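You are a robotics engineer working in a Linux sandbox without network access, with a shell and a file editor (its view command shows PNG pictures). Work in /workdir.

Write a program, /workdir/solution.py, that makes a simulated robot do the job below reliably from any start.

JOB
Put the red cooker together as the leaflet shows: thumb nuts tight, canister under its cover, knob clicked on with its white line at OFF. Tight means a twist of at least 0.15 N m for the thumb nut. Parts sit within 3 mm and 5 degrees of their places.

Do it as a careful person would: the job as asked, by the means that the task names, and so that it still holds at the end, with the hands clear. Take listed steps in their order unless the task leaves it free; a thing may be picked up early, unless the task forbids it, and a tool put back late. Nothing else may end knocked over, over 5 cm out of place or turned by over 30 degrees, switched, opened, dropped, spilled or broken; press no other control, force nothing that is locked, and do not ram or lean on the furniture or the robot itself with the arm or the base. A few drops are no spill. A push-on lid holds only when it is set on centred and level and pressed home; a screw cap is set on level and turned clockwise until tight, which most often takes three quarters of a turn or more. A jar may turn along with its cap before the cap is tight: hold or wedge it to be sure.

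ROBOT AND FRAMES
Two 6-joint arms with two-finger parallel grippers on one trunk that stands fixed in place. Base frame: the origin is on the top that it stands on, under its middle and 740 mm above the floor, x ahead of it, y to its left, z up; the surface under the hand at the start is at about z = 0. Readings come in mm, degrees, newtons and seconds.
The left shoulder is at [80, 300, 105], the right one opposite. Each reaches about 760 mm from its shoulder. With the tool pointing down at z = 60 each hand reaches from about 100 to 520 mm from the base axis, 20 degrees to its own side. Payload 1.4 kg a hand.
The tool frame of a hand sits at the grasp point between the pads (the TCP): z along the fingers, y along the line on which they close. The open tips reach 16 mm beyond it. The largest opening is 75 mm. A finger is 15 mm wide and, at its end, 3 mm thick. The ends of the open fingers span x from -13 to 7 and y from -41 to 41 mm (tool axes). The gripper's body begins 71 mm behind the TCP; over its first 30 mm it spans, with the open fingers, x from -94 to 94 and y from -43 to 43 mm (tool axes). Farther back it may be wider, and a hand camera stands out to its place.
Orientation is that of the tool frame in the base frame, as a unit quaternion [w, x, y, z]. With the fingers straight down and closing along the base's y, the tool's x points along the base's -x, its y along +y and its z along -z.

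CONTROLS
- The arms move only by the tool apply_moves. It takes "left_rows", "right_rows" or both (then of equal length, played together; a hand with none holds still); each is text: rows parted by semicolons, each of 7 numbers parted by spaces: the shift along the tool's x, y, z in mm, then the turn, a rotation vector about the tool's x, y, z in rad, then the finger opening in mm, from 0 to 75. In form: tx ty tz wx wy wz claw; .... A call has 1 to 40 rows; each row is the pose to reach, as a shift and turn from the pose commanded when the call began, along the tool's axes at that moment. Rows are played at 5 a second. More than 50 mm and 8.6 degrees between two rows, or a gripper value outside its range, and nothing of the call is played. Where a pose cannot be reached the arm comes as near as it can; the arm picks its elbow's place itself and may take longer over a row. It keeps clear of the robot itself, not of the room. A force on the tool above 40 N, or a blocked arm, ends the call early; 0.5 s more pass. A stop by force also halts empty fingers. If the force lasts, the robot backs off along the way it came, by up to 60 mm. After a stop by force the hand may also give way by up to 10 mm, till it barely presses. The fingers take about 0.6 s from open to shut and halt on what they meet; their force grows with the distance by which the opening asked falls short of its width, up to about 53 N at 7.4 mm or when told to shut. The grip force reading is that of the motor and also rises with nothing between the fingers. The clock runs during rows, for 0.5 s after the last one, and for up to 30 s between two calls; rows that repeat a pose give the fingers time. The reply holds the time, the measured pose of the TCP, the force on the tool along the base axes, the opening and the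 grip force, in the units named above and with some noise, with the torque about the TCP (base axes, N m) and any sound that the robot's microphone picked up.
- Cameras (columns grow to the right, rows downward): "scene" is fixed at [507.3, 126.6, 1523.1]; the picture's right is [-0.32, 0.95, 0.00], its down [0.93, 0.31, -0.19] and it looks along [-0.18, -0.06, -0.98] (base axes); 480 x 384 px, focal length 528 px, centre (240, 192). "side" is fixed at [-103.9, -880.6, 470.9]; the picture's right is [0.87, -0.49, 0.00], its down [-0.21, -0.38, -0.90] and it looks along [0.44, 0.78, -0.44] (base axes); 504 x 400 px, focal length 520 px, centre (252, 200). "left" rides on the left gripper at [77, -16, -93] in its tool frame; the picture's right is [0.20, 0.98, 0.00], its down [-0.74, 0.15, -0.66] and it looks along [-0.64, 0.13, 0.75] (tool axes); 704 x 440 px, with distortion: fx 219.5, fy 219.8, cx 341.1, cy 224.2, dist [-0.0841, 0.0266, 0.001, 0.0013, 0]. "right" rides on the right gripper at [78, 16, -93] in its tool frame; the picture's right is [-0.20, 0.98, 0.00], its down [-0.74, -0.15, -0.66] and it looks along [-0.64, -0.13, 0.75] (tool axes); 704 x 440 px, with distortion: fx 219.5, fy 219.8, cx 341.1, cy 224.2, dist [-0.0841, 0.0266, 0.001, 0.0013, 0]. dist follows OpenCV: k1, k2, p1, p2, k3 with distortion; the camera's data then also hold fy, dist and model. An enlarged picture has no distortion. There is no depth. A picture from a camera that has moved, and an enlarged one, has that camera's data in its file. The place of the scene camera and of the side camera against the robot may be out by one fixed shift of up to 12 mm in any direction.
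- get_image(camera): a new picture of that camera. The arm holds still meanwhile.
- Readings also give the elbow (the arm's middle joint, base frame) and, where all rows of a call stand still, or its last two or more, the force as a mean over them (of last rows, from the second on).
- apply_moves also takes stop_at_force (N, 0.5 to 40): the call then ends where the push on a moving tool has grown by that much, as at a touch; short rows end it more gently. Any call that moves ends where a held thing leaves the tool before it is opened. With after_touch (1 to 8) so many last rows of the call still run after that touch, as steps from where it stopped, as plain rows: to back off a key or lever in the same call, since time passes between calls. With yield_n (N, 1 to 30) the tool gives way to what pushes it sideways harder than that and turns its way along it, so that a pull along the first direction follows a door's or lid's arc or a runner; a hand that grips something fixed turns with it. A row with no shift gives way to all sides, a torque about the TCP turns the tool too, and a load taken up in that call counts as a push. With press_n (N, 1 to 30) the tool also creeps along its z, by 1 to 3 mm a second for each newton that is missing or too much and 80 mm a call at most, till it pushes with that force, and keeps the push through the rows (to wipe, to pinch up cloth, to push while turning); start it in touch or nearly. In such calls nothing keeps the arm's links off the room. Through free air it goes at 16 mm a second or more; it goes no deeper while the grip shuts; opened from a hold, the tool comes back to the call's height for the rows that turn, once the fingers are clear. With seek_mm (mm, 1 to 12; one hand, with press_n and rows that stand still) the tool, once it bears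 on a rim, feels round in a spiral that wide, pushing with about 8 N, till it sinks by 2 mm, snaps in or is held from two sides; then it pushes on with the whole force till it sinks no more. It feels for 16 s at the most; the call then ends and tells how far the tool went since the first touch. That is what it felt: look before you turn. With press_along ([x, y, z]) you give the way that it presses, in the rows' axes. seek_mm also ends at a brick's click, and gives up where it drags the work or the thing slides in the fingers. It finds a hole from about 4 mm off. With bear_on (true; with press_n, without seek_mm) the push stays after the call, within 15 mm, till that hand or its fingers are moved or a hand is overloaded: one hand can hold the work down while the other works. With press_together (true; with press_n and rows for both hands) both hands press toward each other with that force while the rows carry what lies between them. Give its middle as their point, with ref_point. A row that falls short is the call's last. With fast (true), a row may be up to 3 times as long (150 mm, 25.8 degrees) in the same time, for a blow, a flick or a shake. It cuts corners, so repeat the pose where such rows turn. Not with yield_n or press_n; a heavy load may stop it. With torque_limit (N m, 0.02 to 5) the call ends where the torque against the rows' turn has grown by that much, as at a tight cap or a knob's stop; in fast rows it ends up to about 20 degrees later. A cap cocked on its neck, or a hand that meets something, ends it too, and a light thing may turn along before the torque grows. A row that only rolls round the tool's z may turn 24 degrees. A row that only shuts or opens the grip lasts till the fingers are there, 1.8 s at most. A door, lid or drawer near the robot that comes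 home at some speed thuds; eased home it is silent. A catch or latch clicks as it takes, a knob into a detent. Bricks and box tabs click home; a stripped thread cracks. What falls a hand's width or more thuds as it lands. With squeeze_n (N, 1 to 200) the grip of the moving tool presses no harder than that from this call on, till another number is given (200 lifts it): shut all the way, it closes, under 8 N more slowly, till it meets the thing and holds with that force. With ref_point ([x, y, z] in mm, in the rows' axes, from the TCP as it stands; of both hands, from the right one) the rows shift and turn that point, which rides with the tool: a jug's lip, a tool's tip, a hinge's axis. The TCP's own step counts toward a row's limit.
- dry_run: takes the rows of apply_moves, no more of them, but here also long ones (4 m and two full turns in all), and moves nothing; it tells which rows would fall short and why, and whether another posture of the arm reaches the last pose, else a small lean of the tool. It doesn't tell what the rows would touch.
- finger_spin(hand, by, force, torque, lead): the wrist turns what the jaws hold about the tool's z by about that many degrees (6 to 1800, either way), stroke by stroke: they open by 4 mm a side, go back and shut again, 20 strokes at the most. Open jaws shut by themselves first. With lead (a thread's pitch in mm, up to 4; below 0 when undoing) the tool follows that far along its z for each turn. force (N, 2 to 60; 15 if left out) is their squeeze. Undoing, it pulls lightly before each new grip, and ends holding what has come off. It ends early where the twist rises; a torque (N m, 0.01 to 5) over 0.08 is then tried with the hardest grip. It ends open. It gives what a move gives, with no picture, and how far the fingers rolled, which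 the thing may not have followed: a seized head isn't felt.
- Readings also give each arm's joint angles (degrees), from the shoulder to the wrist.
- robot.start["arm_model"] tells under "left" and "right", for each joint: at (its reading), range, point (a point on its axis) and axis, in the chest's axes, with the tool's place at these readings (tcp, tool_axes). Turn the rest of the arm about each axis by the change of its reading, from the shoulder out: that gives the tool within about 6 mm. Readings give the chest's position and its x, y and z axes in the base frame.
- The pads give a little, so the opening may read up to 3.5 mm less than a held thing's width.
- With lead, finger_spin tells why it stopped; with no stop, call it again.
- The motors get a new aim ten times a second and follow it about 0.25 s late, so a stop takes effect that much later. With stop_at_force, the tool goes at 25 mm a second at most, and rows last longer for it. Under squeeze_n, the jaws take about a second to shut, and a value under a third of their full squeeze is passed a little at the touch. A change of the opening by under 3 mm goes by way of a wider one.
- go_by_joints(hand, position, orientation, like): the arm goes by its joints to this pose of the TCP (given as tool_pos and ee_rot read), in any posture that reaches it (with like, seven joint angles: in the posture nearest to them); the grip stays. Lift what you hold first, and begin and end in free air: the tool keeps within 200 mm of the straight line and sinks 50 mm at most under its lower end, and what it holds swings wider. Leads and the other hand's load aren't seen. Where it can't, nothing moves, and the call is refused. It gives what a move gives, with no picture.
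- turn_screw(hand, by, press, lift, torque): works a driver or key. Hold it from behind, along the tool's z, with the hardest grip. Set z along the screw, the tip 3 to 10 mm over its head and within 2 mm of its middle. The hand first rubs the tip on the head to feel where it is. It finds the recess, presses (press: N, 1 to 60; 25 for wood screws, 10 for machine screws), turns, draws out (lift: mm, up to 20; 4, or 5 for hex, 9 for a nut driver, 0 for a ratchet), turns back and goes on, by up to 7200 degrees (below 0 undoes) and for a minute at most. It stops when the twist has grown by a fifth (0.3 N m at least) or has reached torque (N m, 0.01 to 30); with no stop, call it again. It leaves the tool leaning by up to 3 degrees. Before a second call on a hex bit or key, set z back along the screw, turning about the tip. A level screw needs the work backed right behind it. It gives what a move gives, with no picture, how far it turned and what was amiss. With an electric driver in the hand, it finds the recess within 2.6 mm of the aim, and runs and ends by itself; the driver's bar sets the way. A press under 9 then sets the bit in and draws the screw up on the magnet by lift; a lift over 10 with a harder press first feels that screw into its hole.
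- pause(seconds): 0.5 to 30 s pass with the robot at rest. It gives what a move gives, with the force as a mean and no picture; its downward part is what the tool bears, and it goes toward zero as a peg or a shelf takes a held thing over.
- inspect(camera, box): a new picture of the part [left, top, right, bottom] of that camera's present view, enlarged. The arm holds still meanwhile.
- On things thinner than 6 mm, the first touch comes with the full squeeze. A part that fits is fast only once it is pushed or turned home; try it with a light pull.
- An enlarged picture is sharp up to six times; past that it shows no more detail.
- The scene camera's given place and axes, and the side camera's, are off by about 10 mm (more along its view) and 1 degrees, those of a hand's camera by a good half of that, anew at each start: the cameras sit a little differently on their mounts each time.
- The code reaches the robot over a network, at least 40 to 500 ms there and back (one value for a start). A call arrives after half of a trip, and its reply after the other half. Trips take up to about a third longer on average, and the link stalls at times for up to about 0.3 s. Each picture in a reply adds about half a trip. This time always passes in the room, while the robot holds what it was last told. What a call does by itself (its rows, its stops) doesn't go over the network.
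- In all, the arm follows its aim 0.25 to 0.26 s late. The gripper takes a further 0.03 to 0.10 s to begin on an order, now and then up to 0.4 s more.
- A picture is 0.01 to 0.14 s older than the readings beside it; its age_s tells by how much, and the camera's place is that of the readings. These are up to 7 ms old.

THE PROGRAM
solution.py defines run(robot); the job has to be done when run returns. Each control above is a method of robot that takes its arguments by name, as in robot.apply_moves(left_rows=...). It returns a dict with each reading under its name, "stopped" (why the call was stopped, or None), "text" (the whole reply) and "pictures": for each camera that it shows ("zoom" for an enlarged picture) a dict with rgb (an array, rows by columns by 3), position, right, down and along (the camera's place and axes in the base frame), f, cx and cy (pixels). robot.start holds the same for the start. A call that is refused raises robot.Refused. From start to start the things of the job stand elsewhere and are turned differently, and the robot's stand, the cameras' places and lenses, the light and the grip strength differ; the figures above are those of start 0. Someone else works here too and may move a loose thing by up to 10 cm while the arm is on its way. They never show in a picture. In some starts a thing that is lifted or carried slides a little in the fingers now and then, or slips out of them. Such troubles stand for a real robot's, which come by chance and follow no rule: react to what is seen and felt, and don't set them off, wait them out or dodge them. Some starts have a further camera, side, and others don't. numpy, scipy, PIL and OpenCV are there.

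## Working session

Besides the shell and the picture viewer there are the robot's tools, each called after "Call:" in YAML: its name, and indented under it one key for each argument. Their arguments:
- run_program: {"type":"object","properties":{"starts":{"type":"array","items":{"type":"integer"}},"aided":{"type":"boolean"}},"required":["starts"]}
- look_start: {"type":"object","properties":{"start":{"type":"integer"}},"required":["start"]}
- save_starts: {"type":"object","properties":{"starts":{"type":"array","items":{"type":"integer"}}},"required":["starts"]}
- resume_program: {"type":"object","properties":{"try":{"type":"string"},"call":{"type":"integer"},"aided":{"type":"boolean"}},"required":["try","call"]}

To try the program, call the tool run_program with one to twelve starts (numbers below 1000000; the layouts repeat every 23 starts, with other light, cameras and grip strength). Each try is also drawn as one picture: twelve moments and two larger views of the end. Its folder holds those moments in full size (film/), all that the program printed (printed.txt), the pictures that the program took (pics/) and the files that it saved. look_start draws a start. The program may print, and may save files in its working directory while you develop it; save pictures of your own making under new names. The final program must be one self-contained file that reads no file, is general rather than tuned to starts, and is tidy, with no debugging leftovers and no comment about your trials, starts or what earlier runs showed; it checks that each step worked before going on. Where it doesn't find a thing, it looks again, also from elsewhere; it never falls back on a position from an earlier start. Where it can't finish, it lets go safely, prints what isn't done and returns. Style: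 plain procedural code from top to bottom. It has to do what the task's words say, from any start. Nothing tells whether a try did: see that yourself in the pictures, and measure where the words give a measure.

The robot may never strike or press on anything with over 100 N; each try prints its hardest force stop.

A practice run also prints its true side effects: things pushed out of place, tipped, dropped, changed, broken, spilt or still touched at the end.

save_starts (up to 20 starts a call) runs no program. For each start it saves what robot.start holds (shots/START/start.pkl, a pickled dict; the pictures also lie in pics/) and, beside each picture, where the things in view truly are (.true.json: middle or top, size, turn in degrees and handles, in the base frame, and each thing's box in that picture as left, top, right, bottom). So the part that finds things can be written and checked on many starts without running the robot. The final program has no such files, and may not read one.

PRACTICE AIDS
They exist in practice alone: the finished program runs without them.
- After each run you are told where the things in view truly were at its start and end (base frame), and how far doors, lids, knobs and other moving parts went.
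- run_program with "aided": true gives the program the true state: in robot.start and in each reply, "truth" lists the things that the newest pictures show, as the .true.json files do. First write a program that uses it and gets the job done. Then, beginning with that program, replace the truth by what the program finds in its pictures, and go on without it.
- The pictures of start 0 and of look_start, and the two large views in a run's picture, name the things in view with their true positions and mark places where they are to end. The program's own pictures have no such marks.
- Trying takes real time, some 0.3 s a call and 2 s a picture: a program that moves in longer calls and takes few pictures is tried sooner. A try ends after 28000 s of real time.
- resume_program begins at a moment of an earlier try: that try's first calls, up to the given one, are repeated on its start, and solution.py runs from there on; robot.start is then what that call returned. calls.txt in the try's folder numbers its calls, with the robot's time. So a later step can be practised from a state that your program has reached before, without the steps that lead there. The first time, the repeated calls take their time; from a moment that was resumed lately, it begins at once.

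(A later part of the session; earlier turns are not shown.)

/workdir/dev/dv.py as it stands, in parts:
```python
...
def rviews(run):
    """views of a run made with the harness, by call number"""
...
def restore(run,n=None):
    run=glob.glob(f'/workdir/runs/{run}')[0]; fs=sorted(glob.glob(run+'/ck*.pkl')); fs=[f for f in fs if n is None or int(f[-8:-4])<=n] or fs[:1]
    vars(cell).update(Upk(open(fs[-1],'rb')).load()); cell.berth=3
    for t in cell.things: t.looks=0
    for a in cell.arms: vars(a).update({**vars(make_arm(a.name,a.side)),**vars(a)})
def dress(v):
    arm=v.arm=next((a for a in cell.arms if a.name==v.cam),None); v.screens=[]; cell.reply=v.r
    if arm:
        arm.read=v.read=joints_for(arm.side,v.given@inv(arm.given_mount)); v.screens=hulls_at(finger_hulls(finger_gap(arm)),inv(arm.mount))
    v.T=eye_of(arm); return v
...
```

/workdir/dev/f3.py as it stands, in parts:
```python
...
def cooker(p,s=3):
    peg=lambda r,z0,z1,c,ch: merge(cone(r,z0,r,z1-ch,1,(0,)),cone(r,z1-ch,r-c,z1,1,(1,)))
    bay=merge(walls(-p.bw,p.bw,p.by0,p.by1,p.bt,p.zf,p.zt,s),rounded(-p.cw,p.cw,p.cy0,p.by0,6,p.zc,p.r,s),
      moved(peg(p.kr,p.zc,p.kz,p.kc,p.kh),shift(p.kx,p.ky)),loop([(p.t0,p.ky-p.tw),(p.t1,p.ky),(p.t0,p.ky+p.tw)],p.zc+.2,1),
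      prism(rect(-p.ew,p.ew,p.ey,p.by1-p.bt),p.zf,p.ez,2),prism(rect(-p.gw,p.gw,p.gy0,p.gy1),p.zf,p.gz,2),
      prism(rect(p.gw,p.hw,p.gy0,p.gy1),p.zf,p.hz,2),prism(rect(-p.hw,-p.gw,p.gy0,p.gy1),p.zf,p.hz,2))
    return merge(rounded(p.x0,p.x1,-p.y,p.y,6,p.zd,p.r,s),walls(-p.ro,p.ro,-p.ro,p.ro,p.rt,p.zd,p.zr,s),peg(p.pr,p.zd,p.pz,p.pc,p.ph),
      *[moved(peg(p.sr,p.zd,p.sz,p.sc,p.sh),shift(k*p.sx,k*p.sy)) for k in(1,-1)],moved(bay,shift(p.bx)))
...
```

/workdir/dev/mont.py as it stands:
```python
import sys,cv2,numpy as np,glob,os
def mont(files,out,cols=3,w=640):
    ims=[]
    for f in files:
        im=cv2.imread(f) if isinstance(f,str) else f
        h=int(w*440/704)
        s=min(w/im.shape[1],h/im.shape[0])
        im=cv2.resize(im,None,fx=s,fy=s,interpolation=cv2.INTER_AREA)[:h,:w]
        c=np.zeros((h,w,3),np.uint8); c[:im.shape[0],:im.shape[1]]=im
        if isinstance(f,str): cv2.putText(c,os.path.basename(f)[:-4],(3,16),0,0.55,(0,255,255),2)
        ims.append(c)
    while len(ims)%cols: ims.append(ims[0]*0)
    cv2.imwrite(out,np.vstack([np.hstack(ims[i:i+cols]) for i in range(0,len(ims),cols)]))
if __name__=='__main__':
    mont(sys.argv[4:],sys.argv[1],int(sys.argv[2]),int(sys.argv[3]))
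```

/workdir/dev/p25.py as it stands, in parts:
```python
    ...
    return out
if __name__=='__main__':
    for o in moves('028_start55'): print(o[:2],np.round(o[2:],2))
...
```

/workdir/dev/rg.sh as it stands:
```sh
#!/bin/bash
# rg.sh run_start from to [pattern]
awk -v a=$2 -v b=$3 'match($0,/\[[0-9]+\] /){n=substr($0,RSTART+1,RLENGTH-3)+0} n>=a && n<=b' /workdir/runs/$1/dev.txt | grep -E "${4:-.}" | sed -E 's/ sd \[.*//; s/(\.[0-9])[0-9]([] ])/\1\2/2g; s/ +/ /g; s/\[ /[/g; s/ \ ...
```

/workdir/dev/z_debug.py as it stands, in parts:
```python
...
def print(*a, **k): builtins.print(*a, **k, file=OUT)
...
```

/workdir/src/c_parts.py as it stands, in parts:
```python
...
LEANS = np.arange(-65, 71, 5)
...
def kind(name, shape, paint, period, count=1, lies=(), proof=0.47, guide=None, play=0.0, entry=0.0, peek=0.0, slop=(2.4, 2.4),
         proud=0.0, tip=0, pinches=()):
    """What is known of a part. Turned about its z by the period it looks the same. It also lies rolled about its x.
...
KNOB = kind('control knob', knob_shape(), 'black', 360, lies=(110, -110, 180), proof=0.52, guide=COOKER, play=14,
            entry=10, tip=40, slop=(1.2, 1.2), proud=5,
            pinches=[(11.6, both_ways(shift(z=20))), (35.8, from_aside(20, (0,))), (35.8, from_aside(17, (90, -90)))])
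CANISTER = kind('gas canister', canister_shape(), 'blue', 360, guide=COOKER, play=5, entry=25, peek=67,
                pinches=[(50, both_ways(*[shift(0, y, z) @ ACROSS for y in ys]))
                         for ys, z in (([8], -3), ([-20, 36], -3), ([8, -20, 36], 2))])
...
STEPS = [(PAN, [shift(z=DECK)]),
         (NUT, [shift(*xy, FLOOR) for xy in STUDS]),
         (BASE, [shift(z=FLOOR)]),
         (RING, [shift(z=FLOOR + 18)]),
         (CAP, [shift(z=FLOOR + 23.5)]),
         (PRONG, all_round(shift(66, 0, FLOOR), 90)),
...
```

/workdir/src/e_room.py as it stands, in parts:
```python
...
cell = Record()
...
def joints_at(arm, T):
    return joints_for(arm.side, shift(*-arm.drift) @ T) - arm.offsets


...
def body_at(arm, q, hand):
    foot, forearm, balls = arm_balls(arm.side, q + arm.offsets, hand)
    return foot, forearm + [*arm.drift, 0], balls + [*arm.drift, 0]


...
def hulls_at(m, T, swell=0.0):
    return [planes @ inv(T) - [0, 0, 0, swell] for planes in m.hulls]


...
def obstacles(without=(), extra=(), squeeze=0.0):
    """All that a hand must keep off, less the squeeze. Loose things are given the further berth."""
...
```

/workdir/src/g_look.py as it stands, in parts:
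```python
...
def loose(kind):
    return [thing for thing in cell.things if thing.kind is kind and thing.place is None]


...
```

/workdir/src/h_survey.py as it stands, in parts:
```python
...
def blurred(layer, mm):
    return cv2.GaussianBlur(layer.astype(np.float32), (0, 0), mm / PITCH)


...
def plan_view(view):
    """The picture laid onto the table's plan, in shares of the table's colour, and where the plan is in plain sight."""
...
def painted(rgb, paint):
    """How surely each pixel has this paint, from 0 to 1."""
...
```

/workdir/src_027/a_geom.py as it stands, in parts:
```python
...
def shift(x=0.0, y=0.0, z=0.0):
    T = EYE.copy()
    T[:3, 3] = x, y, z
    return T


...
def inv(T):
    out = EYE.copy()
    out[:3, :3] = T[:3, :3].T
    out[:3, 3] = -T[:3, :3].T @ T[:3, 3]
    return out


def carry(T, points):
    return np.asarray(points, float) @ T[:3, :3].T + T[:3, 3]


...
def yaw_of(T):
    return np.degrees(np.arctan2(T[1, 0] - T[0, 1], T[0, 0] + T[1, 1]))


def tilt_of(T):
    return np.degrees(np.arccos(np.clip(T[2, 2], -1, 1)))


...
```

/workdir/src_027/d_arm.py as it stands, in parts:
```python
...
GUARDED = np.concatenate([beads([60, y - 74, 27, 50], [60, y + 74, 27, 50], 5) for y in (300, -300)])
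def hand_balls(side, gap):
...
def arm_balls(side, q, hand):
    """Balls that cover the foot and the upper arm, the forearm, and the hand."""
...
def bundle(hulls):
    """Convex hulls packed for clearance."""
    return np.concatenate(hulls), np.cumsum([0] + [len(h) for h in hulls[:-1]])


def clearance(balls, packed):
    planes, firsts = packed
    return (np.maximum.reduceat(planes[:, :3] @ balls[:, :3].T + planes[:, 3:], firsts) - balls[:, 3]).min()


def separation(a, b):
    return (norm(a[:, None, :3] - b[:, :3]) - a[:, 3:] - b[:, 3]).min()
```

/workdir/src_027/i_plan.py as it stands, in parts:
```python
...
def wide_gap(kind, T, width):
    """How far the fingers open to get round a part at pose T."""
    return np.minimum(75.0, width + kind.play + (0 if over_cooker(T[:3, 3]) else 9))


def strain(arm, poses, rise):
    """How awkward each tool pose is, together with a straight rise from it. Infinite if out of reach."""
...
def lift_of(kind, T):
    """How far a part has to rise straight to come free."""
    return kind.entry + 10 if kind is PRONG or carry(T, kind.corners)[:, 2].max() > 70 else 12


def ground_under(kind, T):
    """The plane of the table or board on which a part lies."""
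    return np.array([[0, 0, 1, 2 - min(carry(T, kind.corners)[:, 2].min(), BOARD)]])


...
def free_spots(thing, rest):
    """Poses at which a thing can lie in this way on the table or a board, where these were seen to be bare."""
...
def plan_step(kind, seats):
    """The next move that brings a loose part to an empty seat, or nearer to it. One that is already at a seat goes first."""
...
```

View /workdir/tmp/a.png

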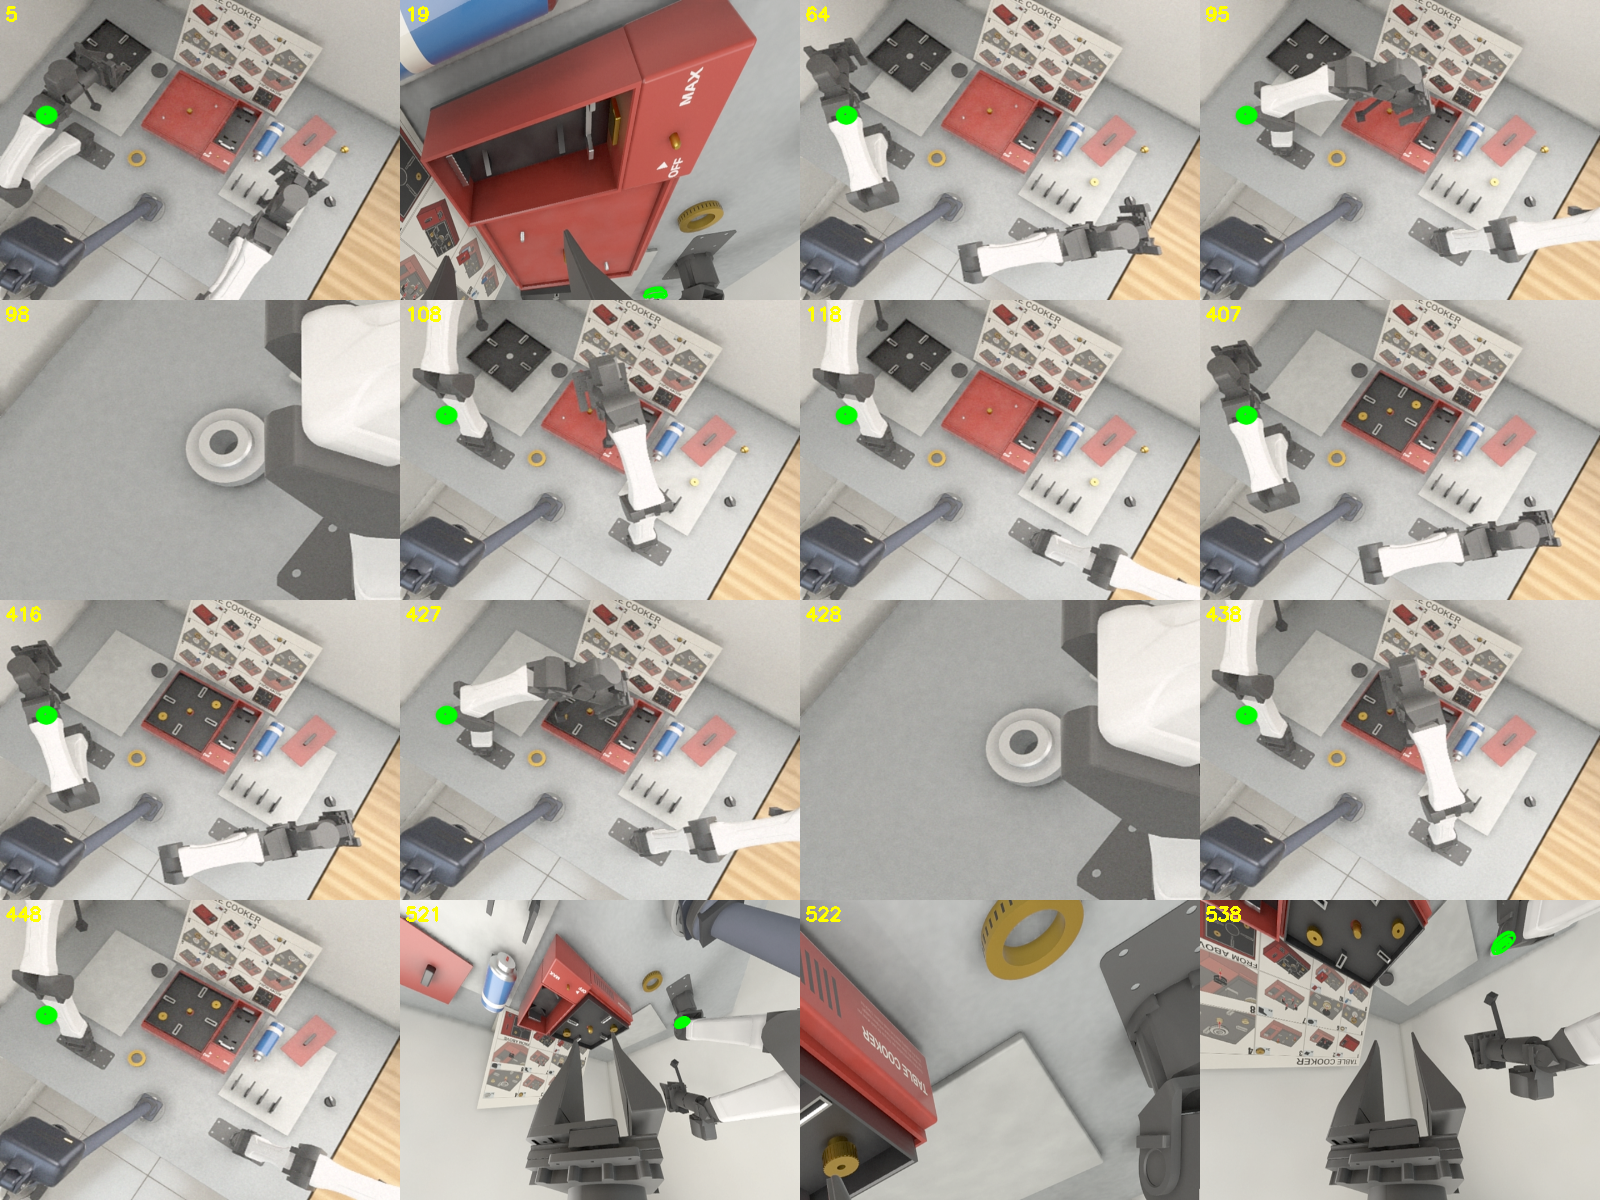

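```bash
cd /workdir/dev; cat > p28.py <<'EOF'
from dv import *
def detail(arm,P,gap,packed,rise):
    H=np.split(packed[0],packed[1][1:]); s=strain(arm,P,rise); q=joints_at(arm,P)
    if not np.isfinite(s): return 'joints %s %s'%(q.round(),joints_at(arm,shift(z=rise)@P).round()[2:4])
    hand=hand_balls(arm.side,gap); foot,fore,balls=body_at(arm,q,hand); rf,_,rh=arm_balls(arm.side,q,arm.open_hand)
    cl=[clearance(np.r_[foot[-2:],fore,balls],bundle([h])) for h in H]; k=np.argmin(cl); B=np.r_[foot[-2:],fore,balls]; b=np.argmin([clearance(x[None],bundle([H[k]])) for x in B])
    return 's%.1f %s h%d at %s %s'%(s,q.round(),k,carry(inv(P),B[b,:3]).round(),np.round([min(cl),separation(foot,balls)+8,separation(rf,rh)+6,separation(GUARDED,rh)],1))
def why(run,n,kind,seat,armk,groups,leans):
    restore(run,n); th=loose(kind)[0]; arm=cell.arms[armk]
    print(run,th.T[:3,3],tilt_of(th.T),yaw_of(th.T),'foot',cell.foot,'mid',cell.middle,arm.offsets,arm.drift)
    p1=obstacles([th], hulls_at(kind.shape, th.T) + [ground_under(kind, th.T)]); end=cell.cooker.T@seat; p2=obstacles([th],[ground_under(kind,end)])
    for g in groups:
        for lean in leans:
            k=g*len(LEANS)+list(LEANS).index(lean); G=kind.grips[k]; w=kind.widths[k]
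            print(g,lean,'PICK',detail(arm,th.T@G,wide_gap(kind,th.T,w),p1,lift_of(kind,th.T)),'| PUT',detail(arm,end@G,w+kind.play,p2,kind.entry+9))
if __name__=='__main__':
    why('029_start55',640,KNOB,STEPS[6][1][0],1,range(4),(0,20,40))
    why('029_start100',670,CANISTER,STEPS[7][1][0],1,(0,1,2,4,6,7),(0,15,30))
EOF
python3 p28.py; W=170 ./rg.sh 029_start97 836 1060 'PLAN|SETB|sink|off_seat|TRUE|!!'
```

```text
029_start55 [ 312.03 -507.52   31.15] 180.0 0.0 foot 500.0 mid -68.41904230366742 [ 0.32 -0.44 -0.66 -2.56  1.28 -4.24] [-13.07   4.14  -2.19]
0 0 PICK joints [-44. 111.  75. 177.  89.  45.] [ 79. 176.] | PUT s0.9 [ 14.  -7. 117.  74.  89. 107.] h35 at [-4. 14. 13.] [  9.  113.2  87.  138.6]
0 20 PICK joints [-37. 118.  47. 181. 100.  37.] [ 53. 179.] | PUT joints [ 28.   0. 109.  83. 107. 122.] [105.  88.]
0 40 PICK joints [-32. 127.   6. 194. 107.  27.] [ 10. 192.] | PUT joints [ 39.  12. 101.  97. 120. 139.] [ 97. 101.]
1 0 PICK joints [ -35.  117.   49. -163.   89. -144.] [  55. -165.] | PUT s0.0 [ 32.   0. 110.  73.  89. -55.] h35 at [ -4. -14.  13.] [  9.  127.7 109.9 132.4]
1 20 PICK joints [ -41.  111.   75. -167.   77. -139.] [  79. -168.] | PUT s0.2 [ 19.  -7. 116.  69.  70. -67.] h35 at [  4. -14.  13.] [  9.4 113.5 101.  132.1]
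1 40 PICK joints [ -49.  106.   97. -168.   61. -138.] [ 100. -169.] | PUT s0.8 [  5.  -9. 121.  69.  49. -81.] h35 at [  4. -14.  13.] [  8.9 105.1  92.7 134.8]
2 0 PICK joints [-33. 111.  72. 180.  89. -56.] [ 76. 179.] | PUT s0.0 [ 21.   5. 105.  73.  89.  23.] h34 at [ 4. 26. 13.] [ 13.7  99.2 103.6 158.6]
2 20 PICK joints [-42. 117.  51. 182.  73. -45.] [ 57. 181.] | PUT s0.0 [ 26. -13. 122.  57.  97.  27.] h34 at [  4. -27.  13.] [ 13.4  68.5  72.1 109.6]
2 40 PICK joints [-49. 128.  13. 191.  62. -33.] [ 29. 184.] | PUT s0.2 [ 34. -30. 138.  41. 109.  30.] h34 at [ 4. 26. 13.] [13.7 44.6 44.7 62.7]
3 0 PICK joints [ -44.  116.   54. -166.   89.  136.] [  59. -168.] | PUT joints [  28.  -13.  121.   75.   89. -149.] [117.  79.]
3 20 PICK joints [ -36.  112.   72. -169.  105.  129.] [  76. -170.] | PUT joints [  22.    5.  105.   93.   82. -156.] [101.  97.]
3 40 PICK joints [ -26.  107.   87. -172.  125.  124.] [  91. -173.] | PUT joints [  18.   23.   89.  111.   78. -163.] [ 85. 115.]
029_start100 [ 443.46 -199.22   37.  ] 0.0 -89.41094168407194 foot 530.0 mid 36.99786592127879 [-0.33  0.1   0.07  0.89 -0.53 -3.15] [ 4.87  2.63 -1.77]
0 0 PICK s0.0 [13. 40. 69. 70. 91. 15.] h13 at [ 4. 34. 13.] [  3.1 161.4 160.3 255.8] | PUT joints [ 51.  71. -18. 125.  91. -55.] [-24. 134.]
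0 15 PICK s0.0 [15. 25. 92. 48. 94. 17.] h13 at [ 4. 34. 13.] [  3.1 201.4 200.2 225.1] | PUT joints [ 47.  70.  -3. 105.  77. -58.] [ -9. 115.]
0 30 PICK s0.0 [ 17.  12. 111.  26.  98.  17.] h13 at [ 4. 34. 13.] [  3.1 187.  186.3 200.7] | PUT joints [ 43.  70.  10.  86.  63. -60.] [ 4. 96.]
1 0 PICK joints [  16.   21.   98.   60.   91. -162.] [96. 63.] | PUT joints [ 43.  70.   1. 108.  91. 118.] [ -5. 117.]
1 15 PICK joints [  14.   35.   76.   83.   87. -164.] [74. 85.] | PUT joints [ 48.  71. -14. 129. 104. 123.] [-20. 139.]
1 30 PICK joints [  13.   54.   47.  108.   84. -166.] [ 43. 111.] | PUT joints [ 52.  73. -30. 154. 115. 130.] [-36. 163.]
2 0 PICK s0.0 [14. 33. 80. 66. 91. 16.] h13 at [-4. 34. 13.] [  3.1 164.5 163.4 230. ] | PUT joints [ 49.  71. -11. 119.  91. -57.] [-17. 128.]
2 15 PICK s0.0 [ 16.  19. 100.  46.  94.  18.] h13 at [ 4. 34. 13.] [  3.1 177.9 177.1 198.9] | PUT joints [ 44.  69.   2. 101.  77. -61.] [ -4. 110.]
2 30 PICK s0.0 [ 18.   7. 118.  25.  99.  18.] h13 at [ 4. 34. 13.] [  3.1 161.5 161.1 173.9] | PUT joints [ 40.  69.  14.  85.  63. -63.] [ 8. 94.]
4 0 PICK s0.0 [13. 48. 55. 76. 91. 15.] h13 at [ 4. 34. 14.] [  3.1 146.3 145.1 281.9] | PUT joints [ 54.  72. -25. 132.  91. -52.] [-31. 141.]
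4 15 PICK s0.0 [14. 31. 83. 51. 94. 16.] h13 at [ 4. 34. 13.] [  3.1 209.  207.6 251.5] | PUT joints [ 50.  70.  -9. 110.  78. -55.] [-15. 119.]
4 30 PICK s0.0 [ 15.  18. 104.  28.  98.  16.] h13 at [ 4. 34. 13.] [  3.1 213.  212.1 227.6] | PUT joints [ 45.  70.   6.  89.  64. -57.] [-0. 98.]
6 0 PICK s0.0 [13. 40. 68. 71. 91. 15.] h15 at [ 4. 34.  8.] [  6.4 158.7 157.5 257.6] | PUT joints [ 51.  71. -19. 127.  91. -55.] [-25. 136.]
6 15 PICK s0.0 [15. 24. 91. 49. 94. 17.] h15 at [ 4. 34.  8.] [  6.4 200.1 198.8 226.6] | PUT joints [ 47.  69.  -4. 107.  77. -58.] [-10. 116.]
6 30 PICK s0.0 [ 17.  12. 111.  27.  98.  17.] h15 at [ 4. 34.  8.] [  6.4 186.8 186.1 201.8] | PUT joints [ 43.  69.   9.  88.  63. -60.] [ 3. 97.]
7 0 PICK joints [  16.   20.   97.   61.   91. -162.] [95. 64.] | PUT joints [ 43.  70.   0. 109.  91. 118.] [ -6. 118.]
7 15 PICK joints [  14.   35.   75.   84.   87. -164.] [73. 86.] | PUT joints [ 48.  70. -15. 131. 104. 123.] [-21. 140.]
7 30 PICK joints [  13.   54.   45.  109.   84. -166.] [ 41. 113.] | PUT joints [ 52.  72. -31. 155. 115. 130.] [-37. 164.]
[838] off_seat [0.31 -0.9 0.1] [0.2 -0.1 -1.0 0.0 -0.1 -0.0] [([482.0, -58.0, 86.0], 7.0, 0)]
[838] TRUE [([360.0, 21.0, 42.0], 7.0, 0, {}), ([482.0, -58.0, 86.0], 7.0, 0, {})]
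[838] SETBACK no hand can bring the gas canister to its place
[845] PLAN gas canister right cost 17.0 from [435.63 -194.2 37.] tilt 0 to [279.9 356.2 29.] seated False lean 50 w 50 t=2681 cpu=264
[855] sink left -1.0 [0.4, 0.3, 2.7] [0.12 -0.4]
[867] sink left 25.7 [0.2, 0.0, 4.3] [0.87 1.2]
[869] TRUE [([360.0, 21.0, 42.0], 7.0, 0, {}), ([271.0, 353.0, 33.0], -4.0, 9, {})]
[869] PLAN gas canister left cost 3.7 from [280.9 357.61 43.1] tilt 1 to [471.3 63.0 41.] seated True lean 15 w 50 t=2728 cpu=271
[873] PLAN gas canister left cost 4.4 from [269.91 353.5 33.4] tilt 0 to [280.0 349.1 29.] seated False lean 5 w 50 t=2750 cpu=275
[883] sink left -1.1 [0.8, 0.1, 2.1] [-0.19 -0.1]
[894] sink left 14.1 [0.5, 1.2, 21.3] [-0.63 -0.1]
[896] TRUE [([360.0, 21.0, 42.0], 7.0, 0, {}), ([280.0, 350.0, 33.0], -180.0, 9, {})]
[896] PLAN gas canister left cost 2.4 from [279.36 349.0 31.1] tilt 0 to [471.3 63.0 41.] seated True lean 15 w 50 t=2797 cpu=279
[904] sink left -0.4 [-0.4, 0.7, 2.4] [0.18 -0.7]
[922] sink left 0.0 [7.3, -3.8, 0.6] [0.29 -0.4]
[928] sink left 6.6 [6.5, -3.3, 7.1] [-0.35 -2.8]
[930] off_seat [4.38 14.8 5.8] [-0.3 -4.3 6.9 -5.7 -0.2 -0.4] [([468.0, 59.0, 47.0], 6.0, 10)]
[930] off_seat [4.38 14.8 5.8] [-0.3 -4.3 6.9 -5.7 -0.2 -0.4] [([468.0, 59.0, 47.0], 6.0, 10)]
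[941] sink left -0.8 [9.4, -5.2, 0.6] [-0.8 0.42]
[947] sink left 6.9 [6.4, -3.3, 8.9] [0.21 -2.3]
[949] off_seat [3.98 14.6 5.6] [-0.2 -3.9 7. -5.6 -0.9 -0.1] [([468.0, 59.0, 47.0], 6.0, 9)]
[949] off_seat [3.98 14.6 5.6] [-0.2 -3.9 7. -5.6 -0.9 -0.1] [([468.0, 59.0, 47.0], 6.0, 9)]
[959] SETBACK the pose is out of reach
[971] sink left 11.2 [0.7, 0.8, 10.4] [0.23 -1.0]
[973] TRUE [([360.0, 21.0, 42.0], 7.0, 0, {}), ([281.0, 349.0, 33.0], -179.0, 9, {})]
[979] PLAN gas canister left cost 3.6 from [279.88 345.1 32.2] tilt 1 to [471.3 62.8 41.] seated True lean 10 w 50 t=3064 cpu=312
[988] sink left -0.3 [-0.2, 0.0, 3.4] [0.64 0.0]
[1002] sink left 0.1 [-0.3, 0.9, -0.4] [0.02 -0.3]
[1005] sink left 4.4 [5.0, -2.5, 10.1] [-0.27 -3.2]
[1007] off_seat [3.58 12.8 4.9] [-0.3 -3.5 6.1 -4.9 0.4 -0.2] [([468.0, 59.0, 47.0], 6.0, 10)]
[1007] off_seat [3.58 12.8 4.9] [-0.3 -3.5 6.1 -4.9 0.4 -0.2] [([468.0, 59.0, 47.0], 6.0, 10)]
[1015] sink left 0.4 [5.9, -2.5, 0.1] [0.3 -0.41]
[1019] sink left 3.3 [6.3, -4.7, 8.8] [0.41 -1.9]
[1021] off_seat [2.69 12.1 4.6] [-0.9 -2.5 5.9 -4.5 -0.5 -0.6] [([467.0, 60.0, 47.0], 6.0, 9)]
[1021] off_seat [2.69 12.1 4.6] [-0.9 -2.5 5.9 -4.5 -0.5 -0.6] [([467.0, 60.0, 47.0], 6.0, 9)]
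[1031] SETBACK the pose is out of reach
[1043] sink left 10.3 [-0.2, 3.0, 22.5] [-1.65 -0.7]
[1045] TRUE [([360.0, 21.0, 42.0], 7.0, 0, {}), ([279.0, 349.0, 33.0], -179.0, 9, {})]
[1051] PLAN gas canister left cost 4.9 from [278.25 343.4 31.8] tilt 1 to [471.4 62.9 41.] seated True lean 15 w 50 t=3273 cpu=343
[1059] sink left 0.4 [0.2, -0.2, 1.5] [-0.25 -0.1]
```

```bash
cd /workdir/dev; W=170 ./rg.sh 029_start108 89 224 'PLAN|SETB|sink|off_seat|TRUE|!!|swoop' | uniq; cat > p29.py <<'EOF'
from dv import *
for run,n in ('029_start100',670),('029_start97',838):
    restore(run,n); th=loose(CANISTER)[0]; sp=free_spots(th,CANISTER.rests[0])
    print(len(sp),sorted({(int(T[0,3]),int(T[1,3])) for T in sp}))
    cv2.imwrite('../tmp/b%s.png'%run[-2:],cell.bare[::-1,::-1].astype(np.uint8)*255)
cv2.imwrite('../tmp/a.png',np.vstack([cv2.imread('../tmp/b00.png'),cv2.imread('../tmp/b97.png')]))
EOF
python3 p29.py
```

```text
[89] PLAN drip pan left cost 1.3 from [511.66 416.0 4.0] tilt 0 to [362.2 76.8 60.] seated True lean 15 w 2 t=587 cpu=93
[98] sink left -0.4 [-0.5, -0.1, 2.1] [0.53 -0.2]
[114] swoop [-0.26 0.4 -0.1 0.0 -0.1 -0.3]
[117] sink left 11.3 [7.7, -2.9, 5.3] [-0.02 -0.8]
[119] off_seat [0.24 13.7 1.5] [0.5 0.0 10.3 0.2 -1.5 -0.] [([363.0, 77.0, 82.0], -93.0, 1)]
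[129] swoop [0.41 0.0 -3.4 0. 0.0 0.1]
[132] sink left 11.6 [5.2, -2.4, 10.1] [0.03 -0.8]
[134] off_seat [0.31 14.1 1.7] [0.6 0.0 10.2 0.4 -1.6 -0.1] [([363.0, 77.0, 82.0], -93.0, 1)]
[144] swoop [0.06 -0.4 3.0 0.4 -0.1 -0.1]
[146] sink left 11.9 [6.6, -3.5, 9.9] [-0.5 -0.52]
[148] off_seat [3.06 13.8 1.5] [0.6 -3.0 10.8 -0.1 -1.5 0.0] [([360.0, 77.0, 83.0], -93.0, 2)]
[158] swoop [-0.17 -0.1 3.0 -0.0 -0.1 -0.1]
[161] sink left 11.3 [5.9, -2.4, 10.1] [-0.38 -0.8]
[163] off_seat [0.78 14.3 1.7] [0.3 0.8 10.4 0.4 -1.6 -0.1] [([364.0, 77.0, 83.0], -93.0, 1)]
[169] swoop [-0.53 0.4 -0.9 -0.0 -0.3 0.2]
[172] sink left 10.7 [5.6, -2.6, 12.0] [0.07 -1.4]
[174] off_seat [0.55 14.1 1.6] [0.3 0.5 10.9 0.1 -1.6 0.1] [([364.0, 77.0, 83.0], -93.0, 2)]
[181] swoop [-0.23 0.5 -1.0 -0.2 0.0 0.1]
[184] sink left 11.1 [7.4, -2.7, 13.4] [0.9 -0.31]
[186] off_seat [2.75 27.6 4.3] [-1.9 -2.3 17.7 -3.8 -1.5 -1.0] [([364.0, 82.0, 92.0], -93.0, 6)]
[197] swoop [-0.48 1.0 -0.9 -0.2 0.0 -0.0]
[201] sink left 10.2 [4.2, -3.5, 12.9] [1.71 -1.1]
[203] off_seat [1.45 15.1 3.2] [1.8 0.7 6.8 2.1 -2.3 0.5] [([366.0, 74.0, 79.0], -93.0, 3)]
[214] swoop [-6.37 14.7 2.8 -3.4 -1.4 0.6]
[217] sink left 5.3 [12.5, -5.1, 8.1] [7.82 -2.9]
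[219] off_seat [3.9 -0.37 0.3] [3.7 -1.2 -0.8 0.1 -0.1 -0.3] [([371.0, 71.0, 71.0], -93.0, 0)]
[224] off_seat [3.92 0.2 0.8] [3.8 -0.9 -1.5 0.5 -0.4 -0.4] [([371.0, 71.0, 71.0], -93.0, 0)]
[224] TRUE [([369.0, 25.0, 42.0], -93.0, 0, {}), ([371.0, 71.0, 71.0], -93.0, 0, {})]
[224] PLAN thumb nut right cost 0.3 from [384.88 -517.0 4.3] tilt 0 to [427.8 10.2 63.] seated True lean 20 w 26 t=920 cpu=117
22 [(126, 548), (133, 548), (156, 548), (163, 548), (186, 548), (193, 548), (216, 548), (223, 548), (246, 548), (253, 548), (336, 278), (343, 278), (366, 278), (373, 278), (396, 278), (403, 278), (426, 278), (433, 278), (486, -471), (493, -471), (516, -471), (523, -471)]
0 []
```

View /workdir/tmp/a.png

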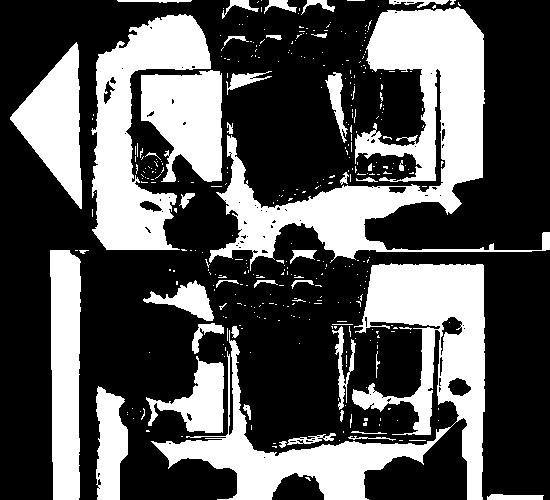

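```bash
cd /workdir/dev; cat > p30.py <<'EOF'
from dv import *
rows=[]
for run,n in ('029_start100',670),('029_start97',845),('027_start80',700),('029_start94',407):
    L,V=rviews(run); restore(run,n)
    v=[v for k,v in V.items() if k<=n and v.cam=='scene' and not v.who][-1]; dress(v)
    rgb,shown=plan_view(v); light=blurred(rgb.mean(-1),4); g=np.hypot(*np.gradient(light)); hp=abs(blurred(rgb.mean(-1),3)-blurred(rgb.mean(-1),7))
    a=np.clip(rgb[...,::-1]*180,0,255).astype(np.uint8)
    b=(np.stack([g<0.01,painted(rgb,'steel')>0.5,light>0.75],-1)*255).astype(np.uint8)
    c=(np.stack([hp<0.008,hp<0.012,hp<0.018],-1)*255).astype(np.uint8)
    rows.append(np.hstack([x[::-1,::-1][70:,90:470] for x in (a,b,c)]))
cv2.imwrite('../tmp/a.png',cv2.resize(np.vstack(rows),None,fx=1.4,fy=1.4,interpolation=0))
restore('029_start100',670); cell.bare[:]=True
p=plan_step(CANISTER,STEPS[7][1]); print(p.cost,p.end[:3,3],yaw_of(p.end))
restore('029_start97',838); cell.bare[:]=True
p=plan_step(CANISTER,STEPS[7][1]); print(p.cost,p.end[:3,3],yaw_of(p.end))
EOF
python3 p30.py
```

```text
3.9924500573035147 [129.99 -77.81  29.  ] 0.0
4.320859519047584 [129.99 -65.6   29.  ] 0.0
```

View /workdir/tmp/a.png

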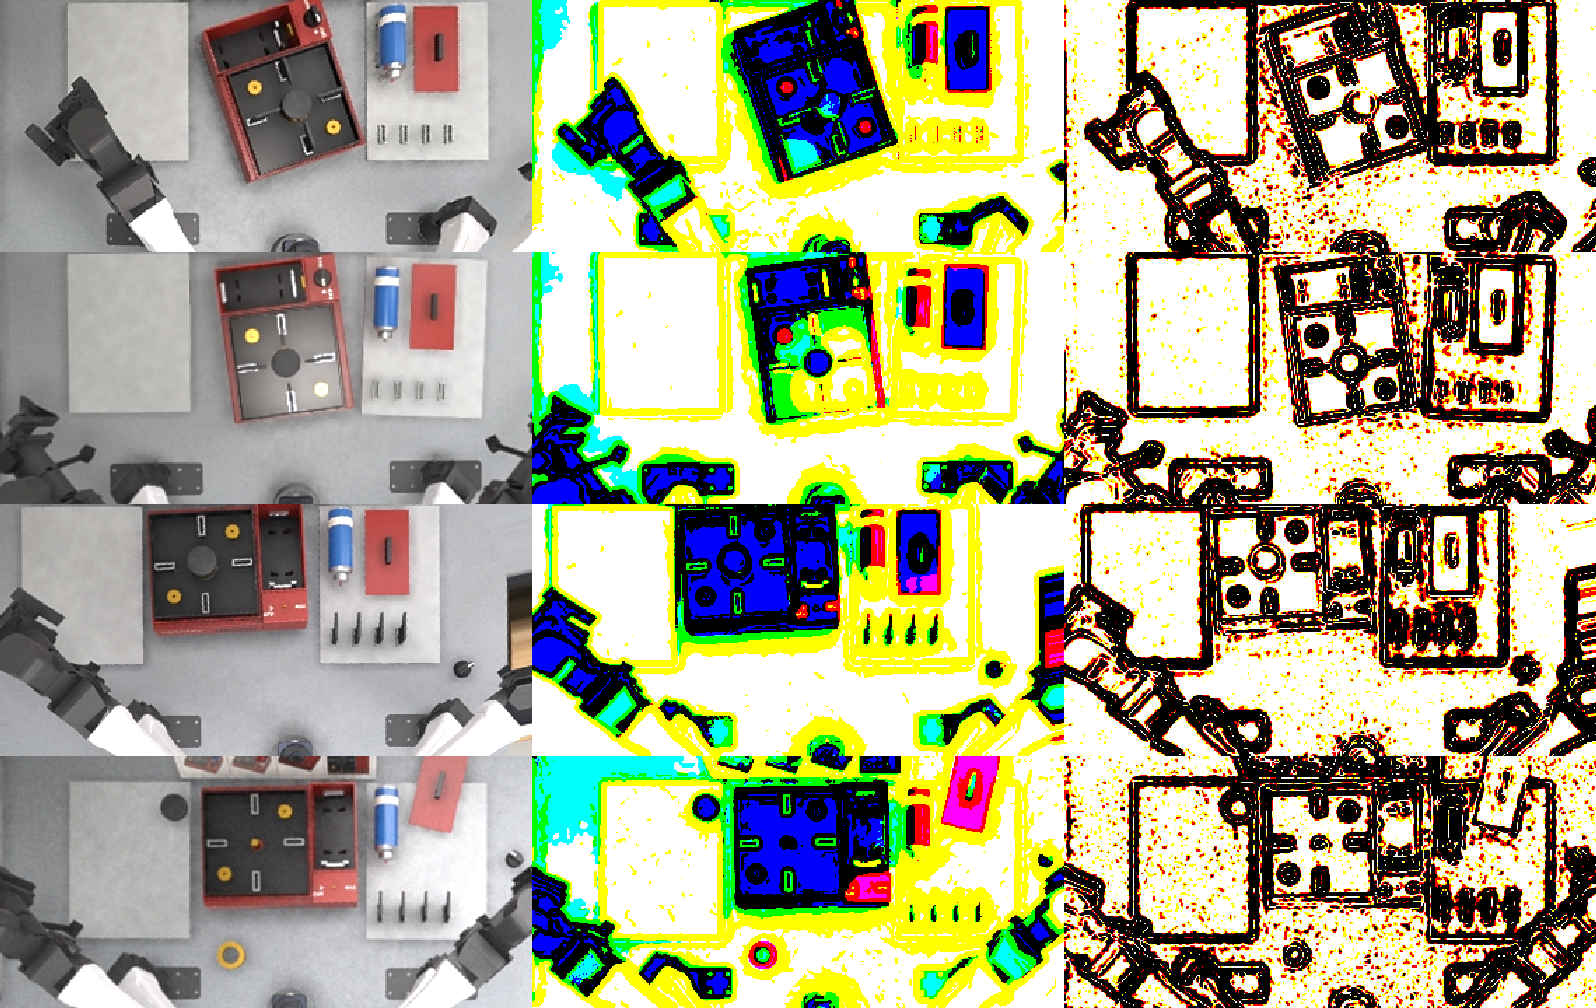

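```bash
cd /workdir/dev; cat > p30.py <<'EOF'
from dv import *
rows=[]
for rd in sorted(glob.glob('../runs/029_*')):
    run=os.path.basename(rd); L,V=rviews(run); restore(run,0)
    v=[v for k,v in V.items() if v.cam=='scene' and not v.who][-1]; dress(v)
    rgb,shown=plan_view(v); light=blurred(rgb.mean(-1),4); g=np.hypot(*np.gradient(light))
    rows.append((np.stack([g<0.015,g<0.02,g<0.028],-1)*255*(light>0.65)[...,None]).astype(np.uint8)[::-1,::-1][70:,90:470])
cv2.imwrite('../tmp/a.png',cv2.resize(np.vstack([np.hstack(rows[k:k+3]) for k in range(0,12,3)]),None,fx=1.3,fy=1.3,interpolation=0))
EOF
python3 p30.py
```

```text
(no output)
```

View /workdir/tmp/a.png

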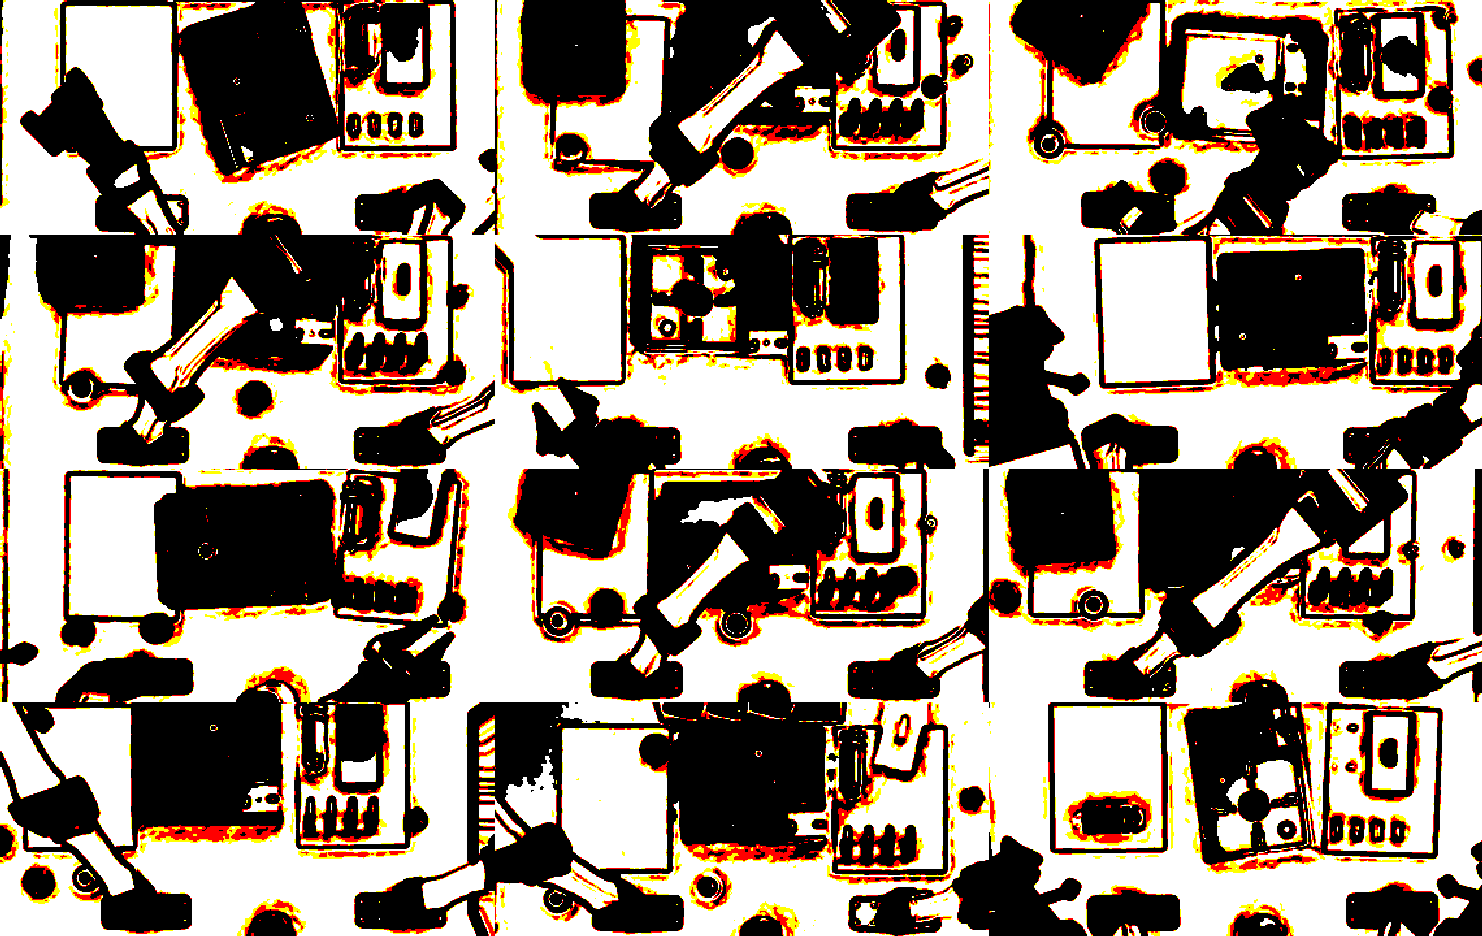

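```bash
cd /workdir; ls; wc -l src/*.py; cat build.sh
```

```text
build.sh
dev
pics
runs
shots
solution.py
src
src_027
start0
tmp
  209 src/a_geom.py
  122 src/b_fit.py
  157 src/c_parts.py
  109 src/d_arm.py
  117 src/e_room.py
  199 src/f_move.py
  211 src/g_look.py
  176 src/h_survey.py
  179 src/i_plan.py
  527 src/j_job.py
 2006 total
#!/bin/bash
# build.sh final | build.sh [run call [experiment.py]]
cd /workdir; cat src/[a-y]_*.py > solution.py
[ "$1" = final ] && exit
cat dev/z_debug.py >> solution.py
if [ -n "$2" ]; then echo "RESUME = ('$1', $2)" >> solution.py; else echo "RESUME = None" >> solution.py; fi
[ -n "$ONLY" ] && echo "STEPS[:] = [s for s in STEPS if s[0].name.split()[-1] in '$ONLY'.split()]" >> solution.py
[ -n "$3" ] && cat dev/xl.py dev/$3 >> solution.py
python3 -c "import solution"
```

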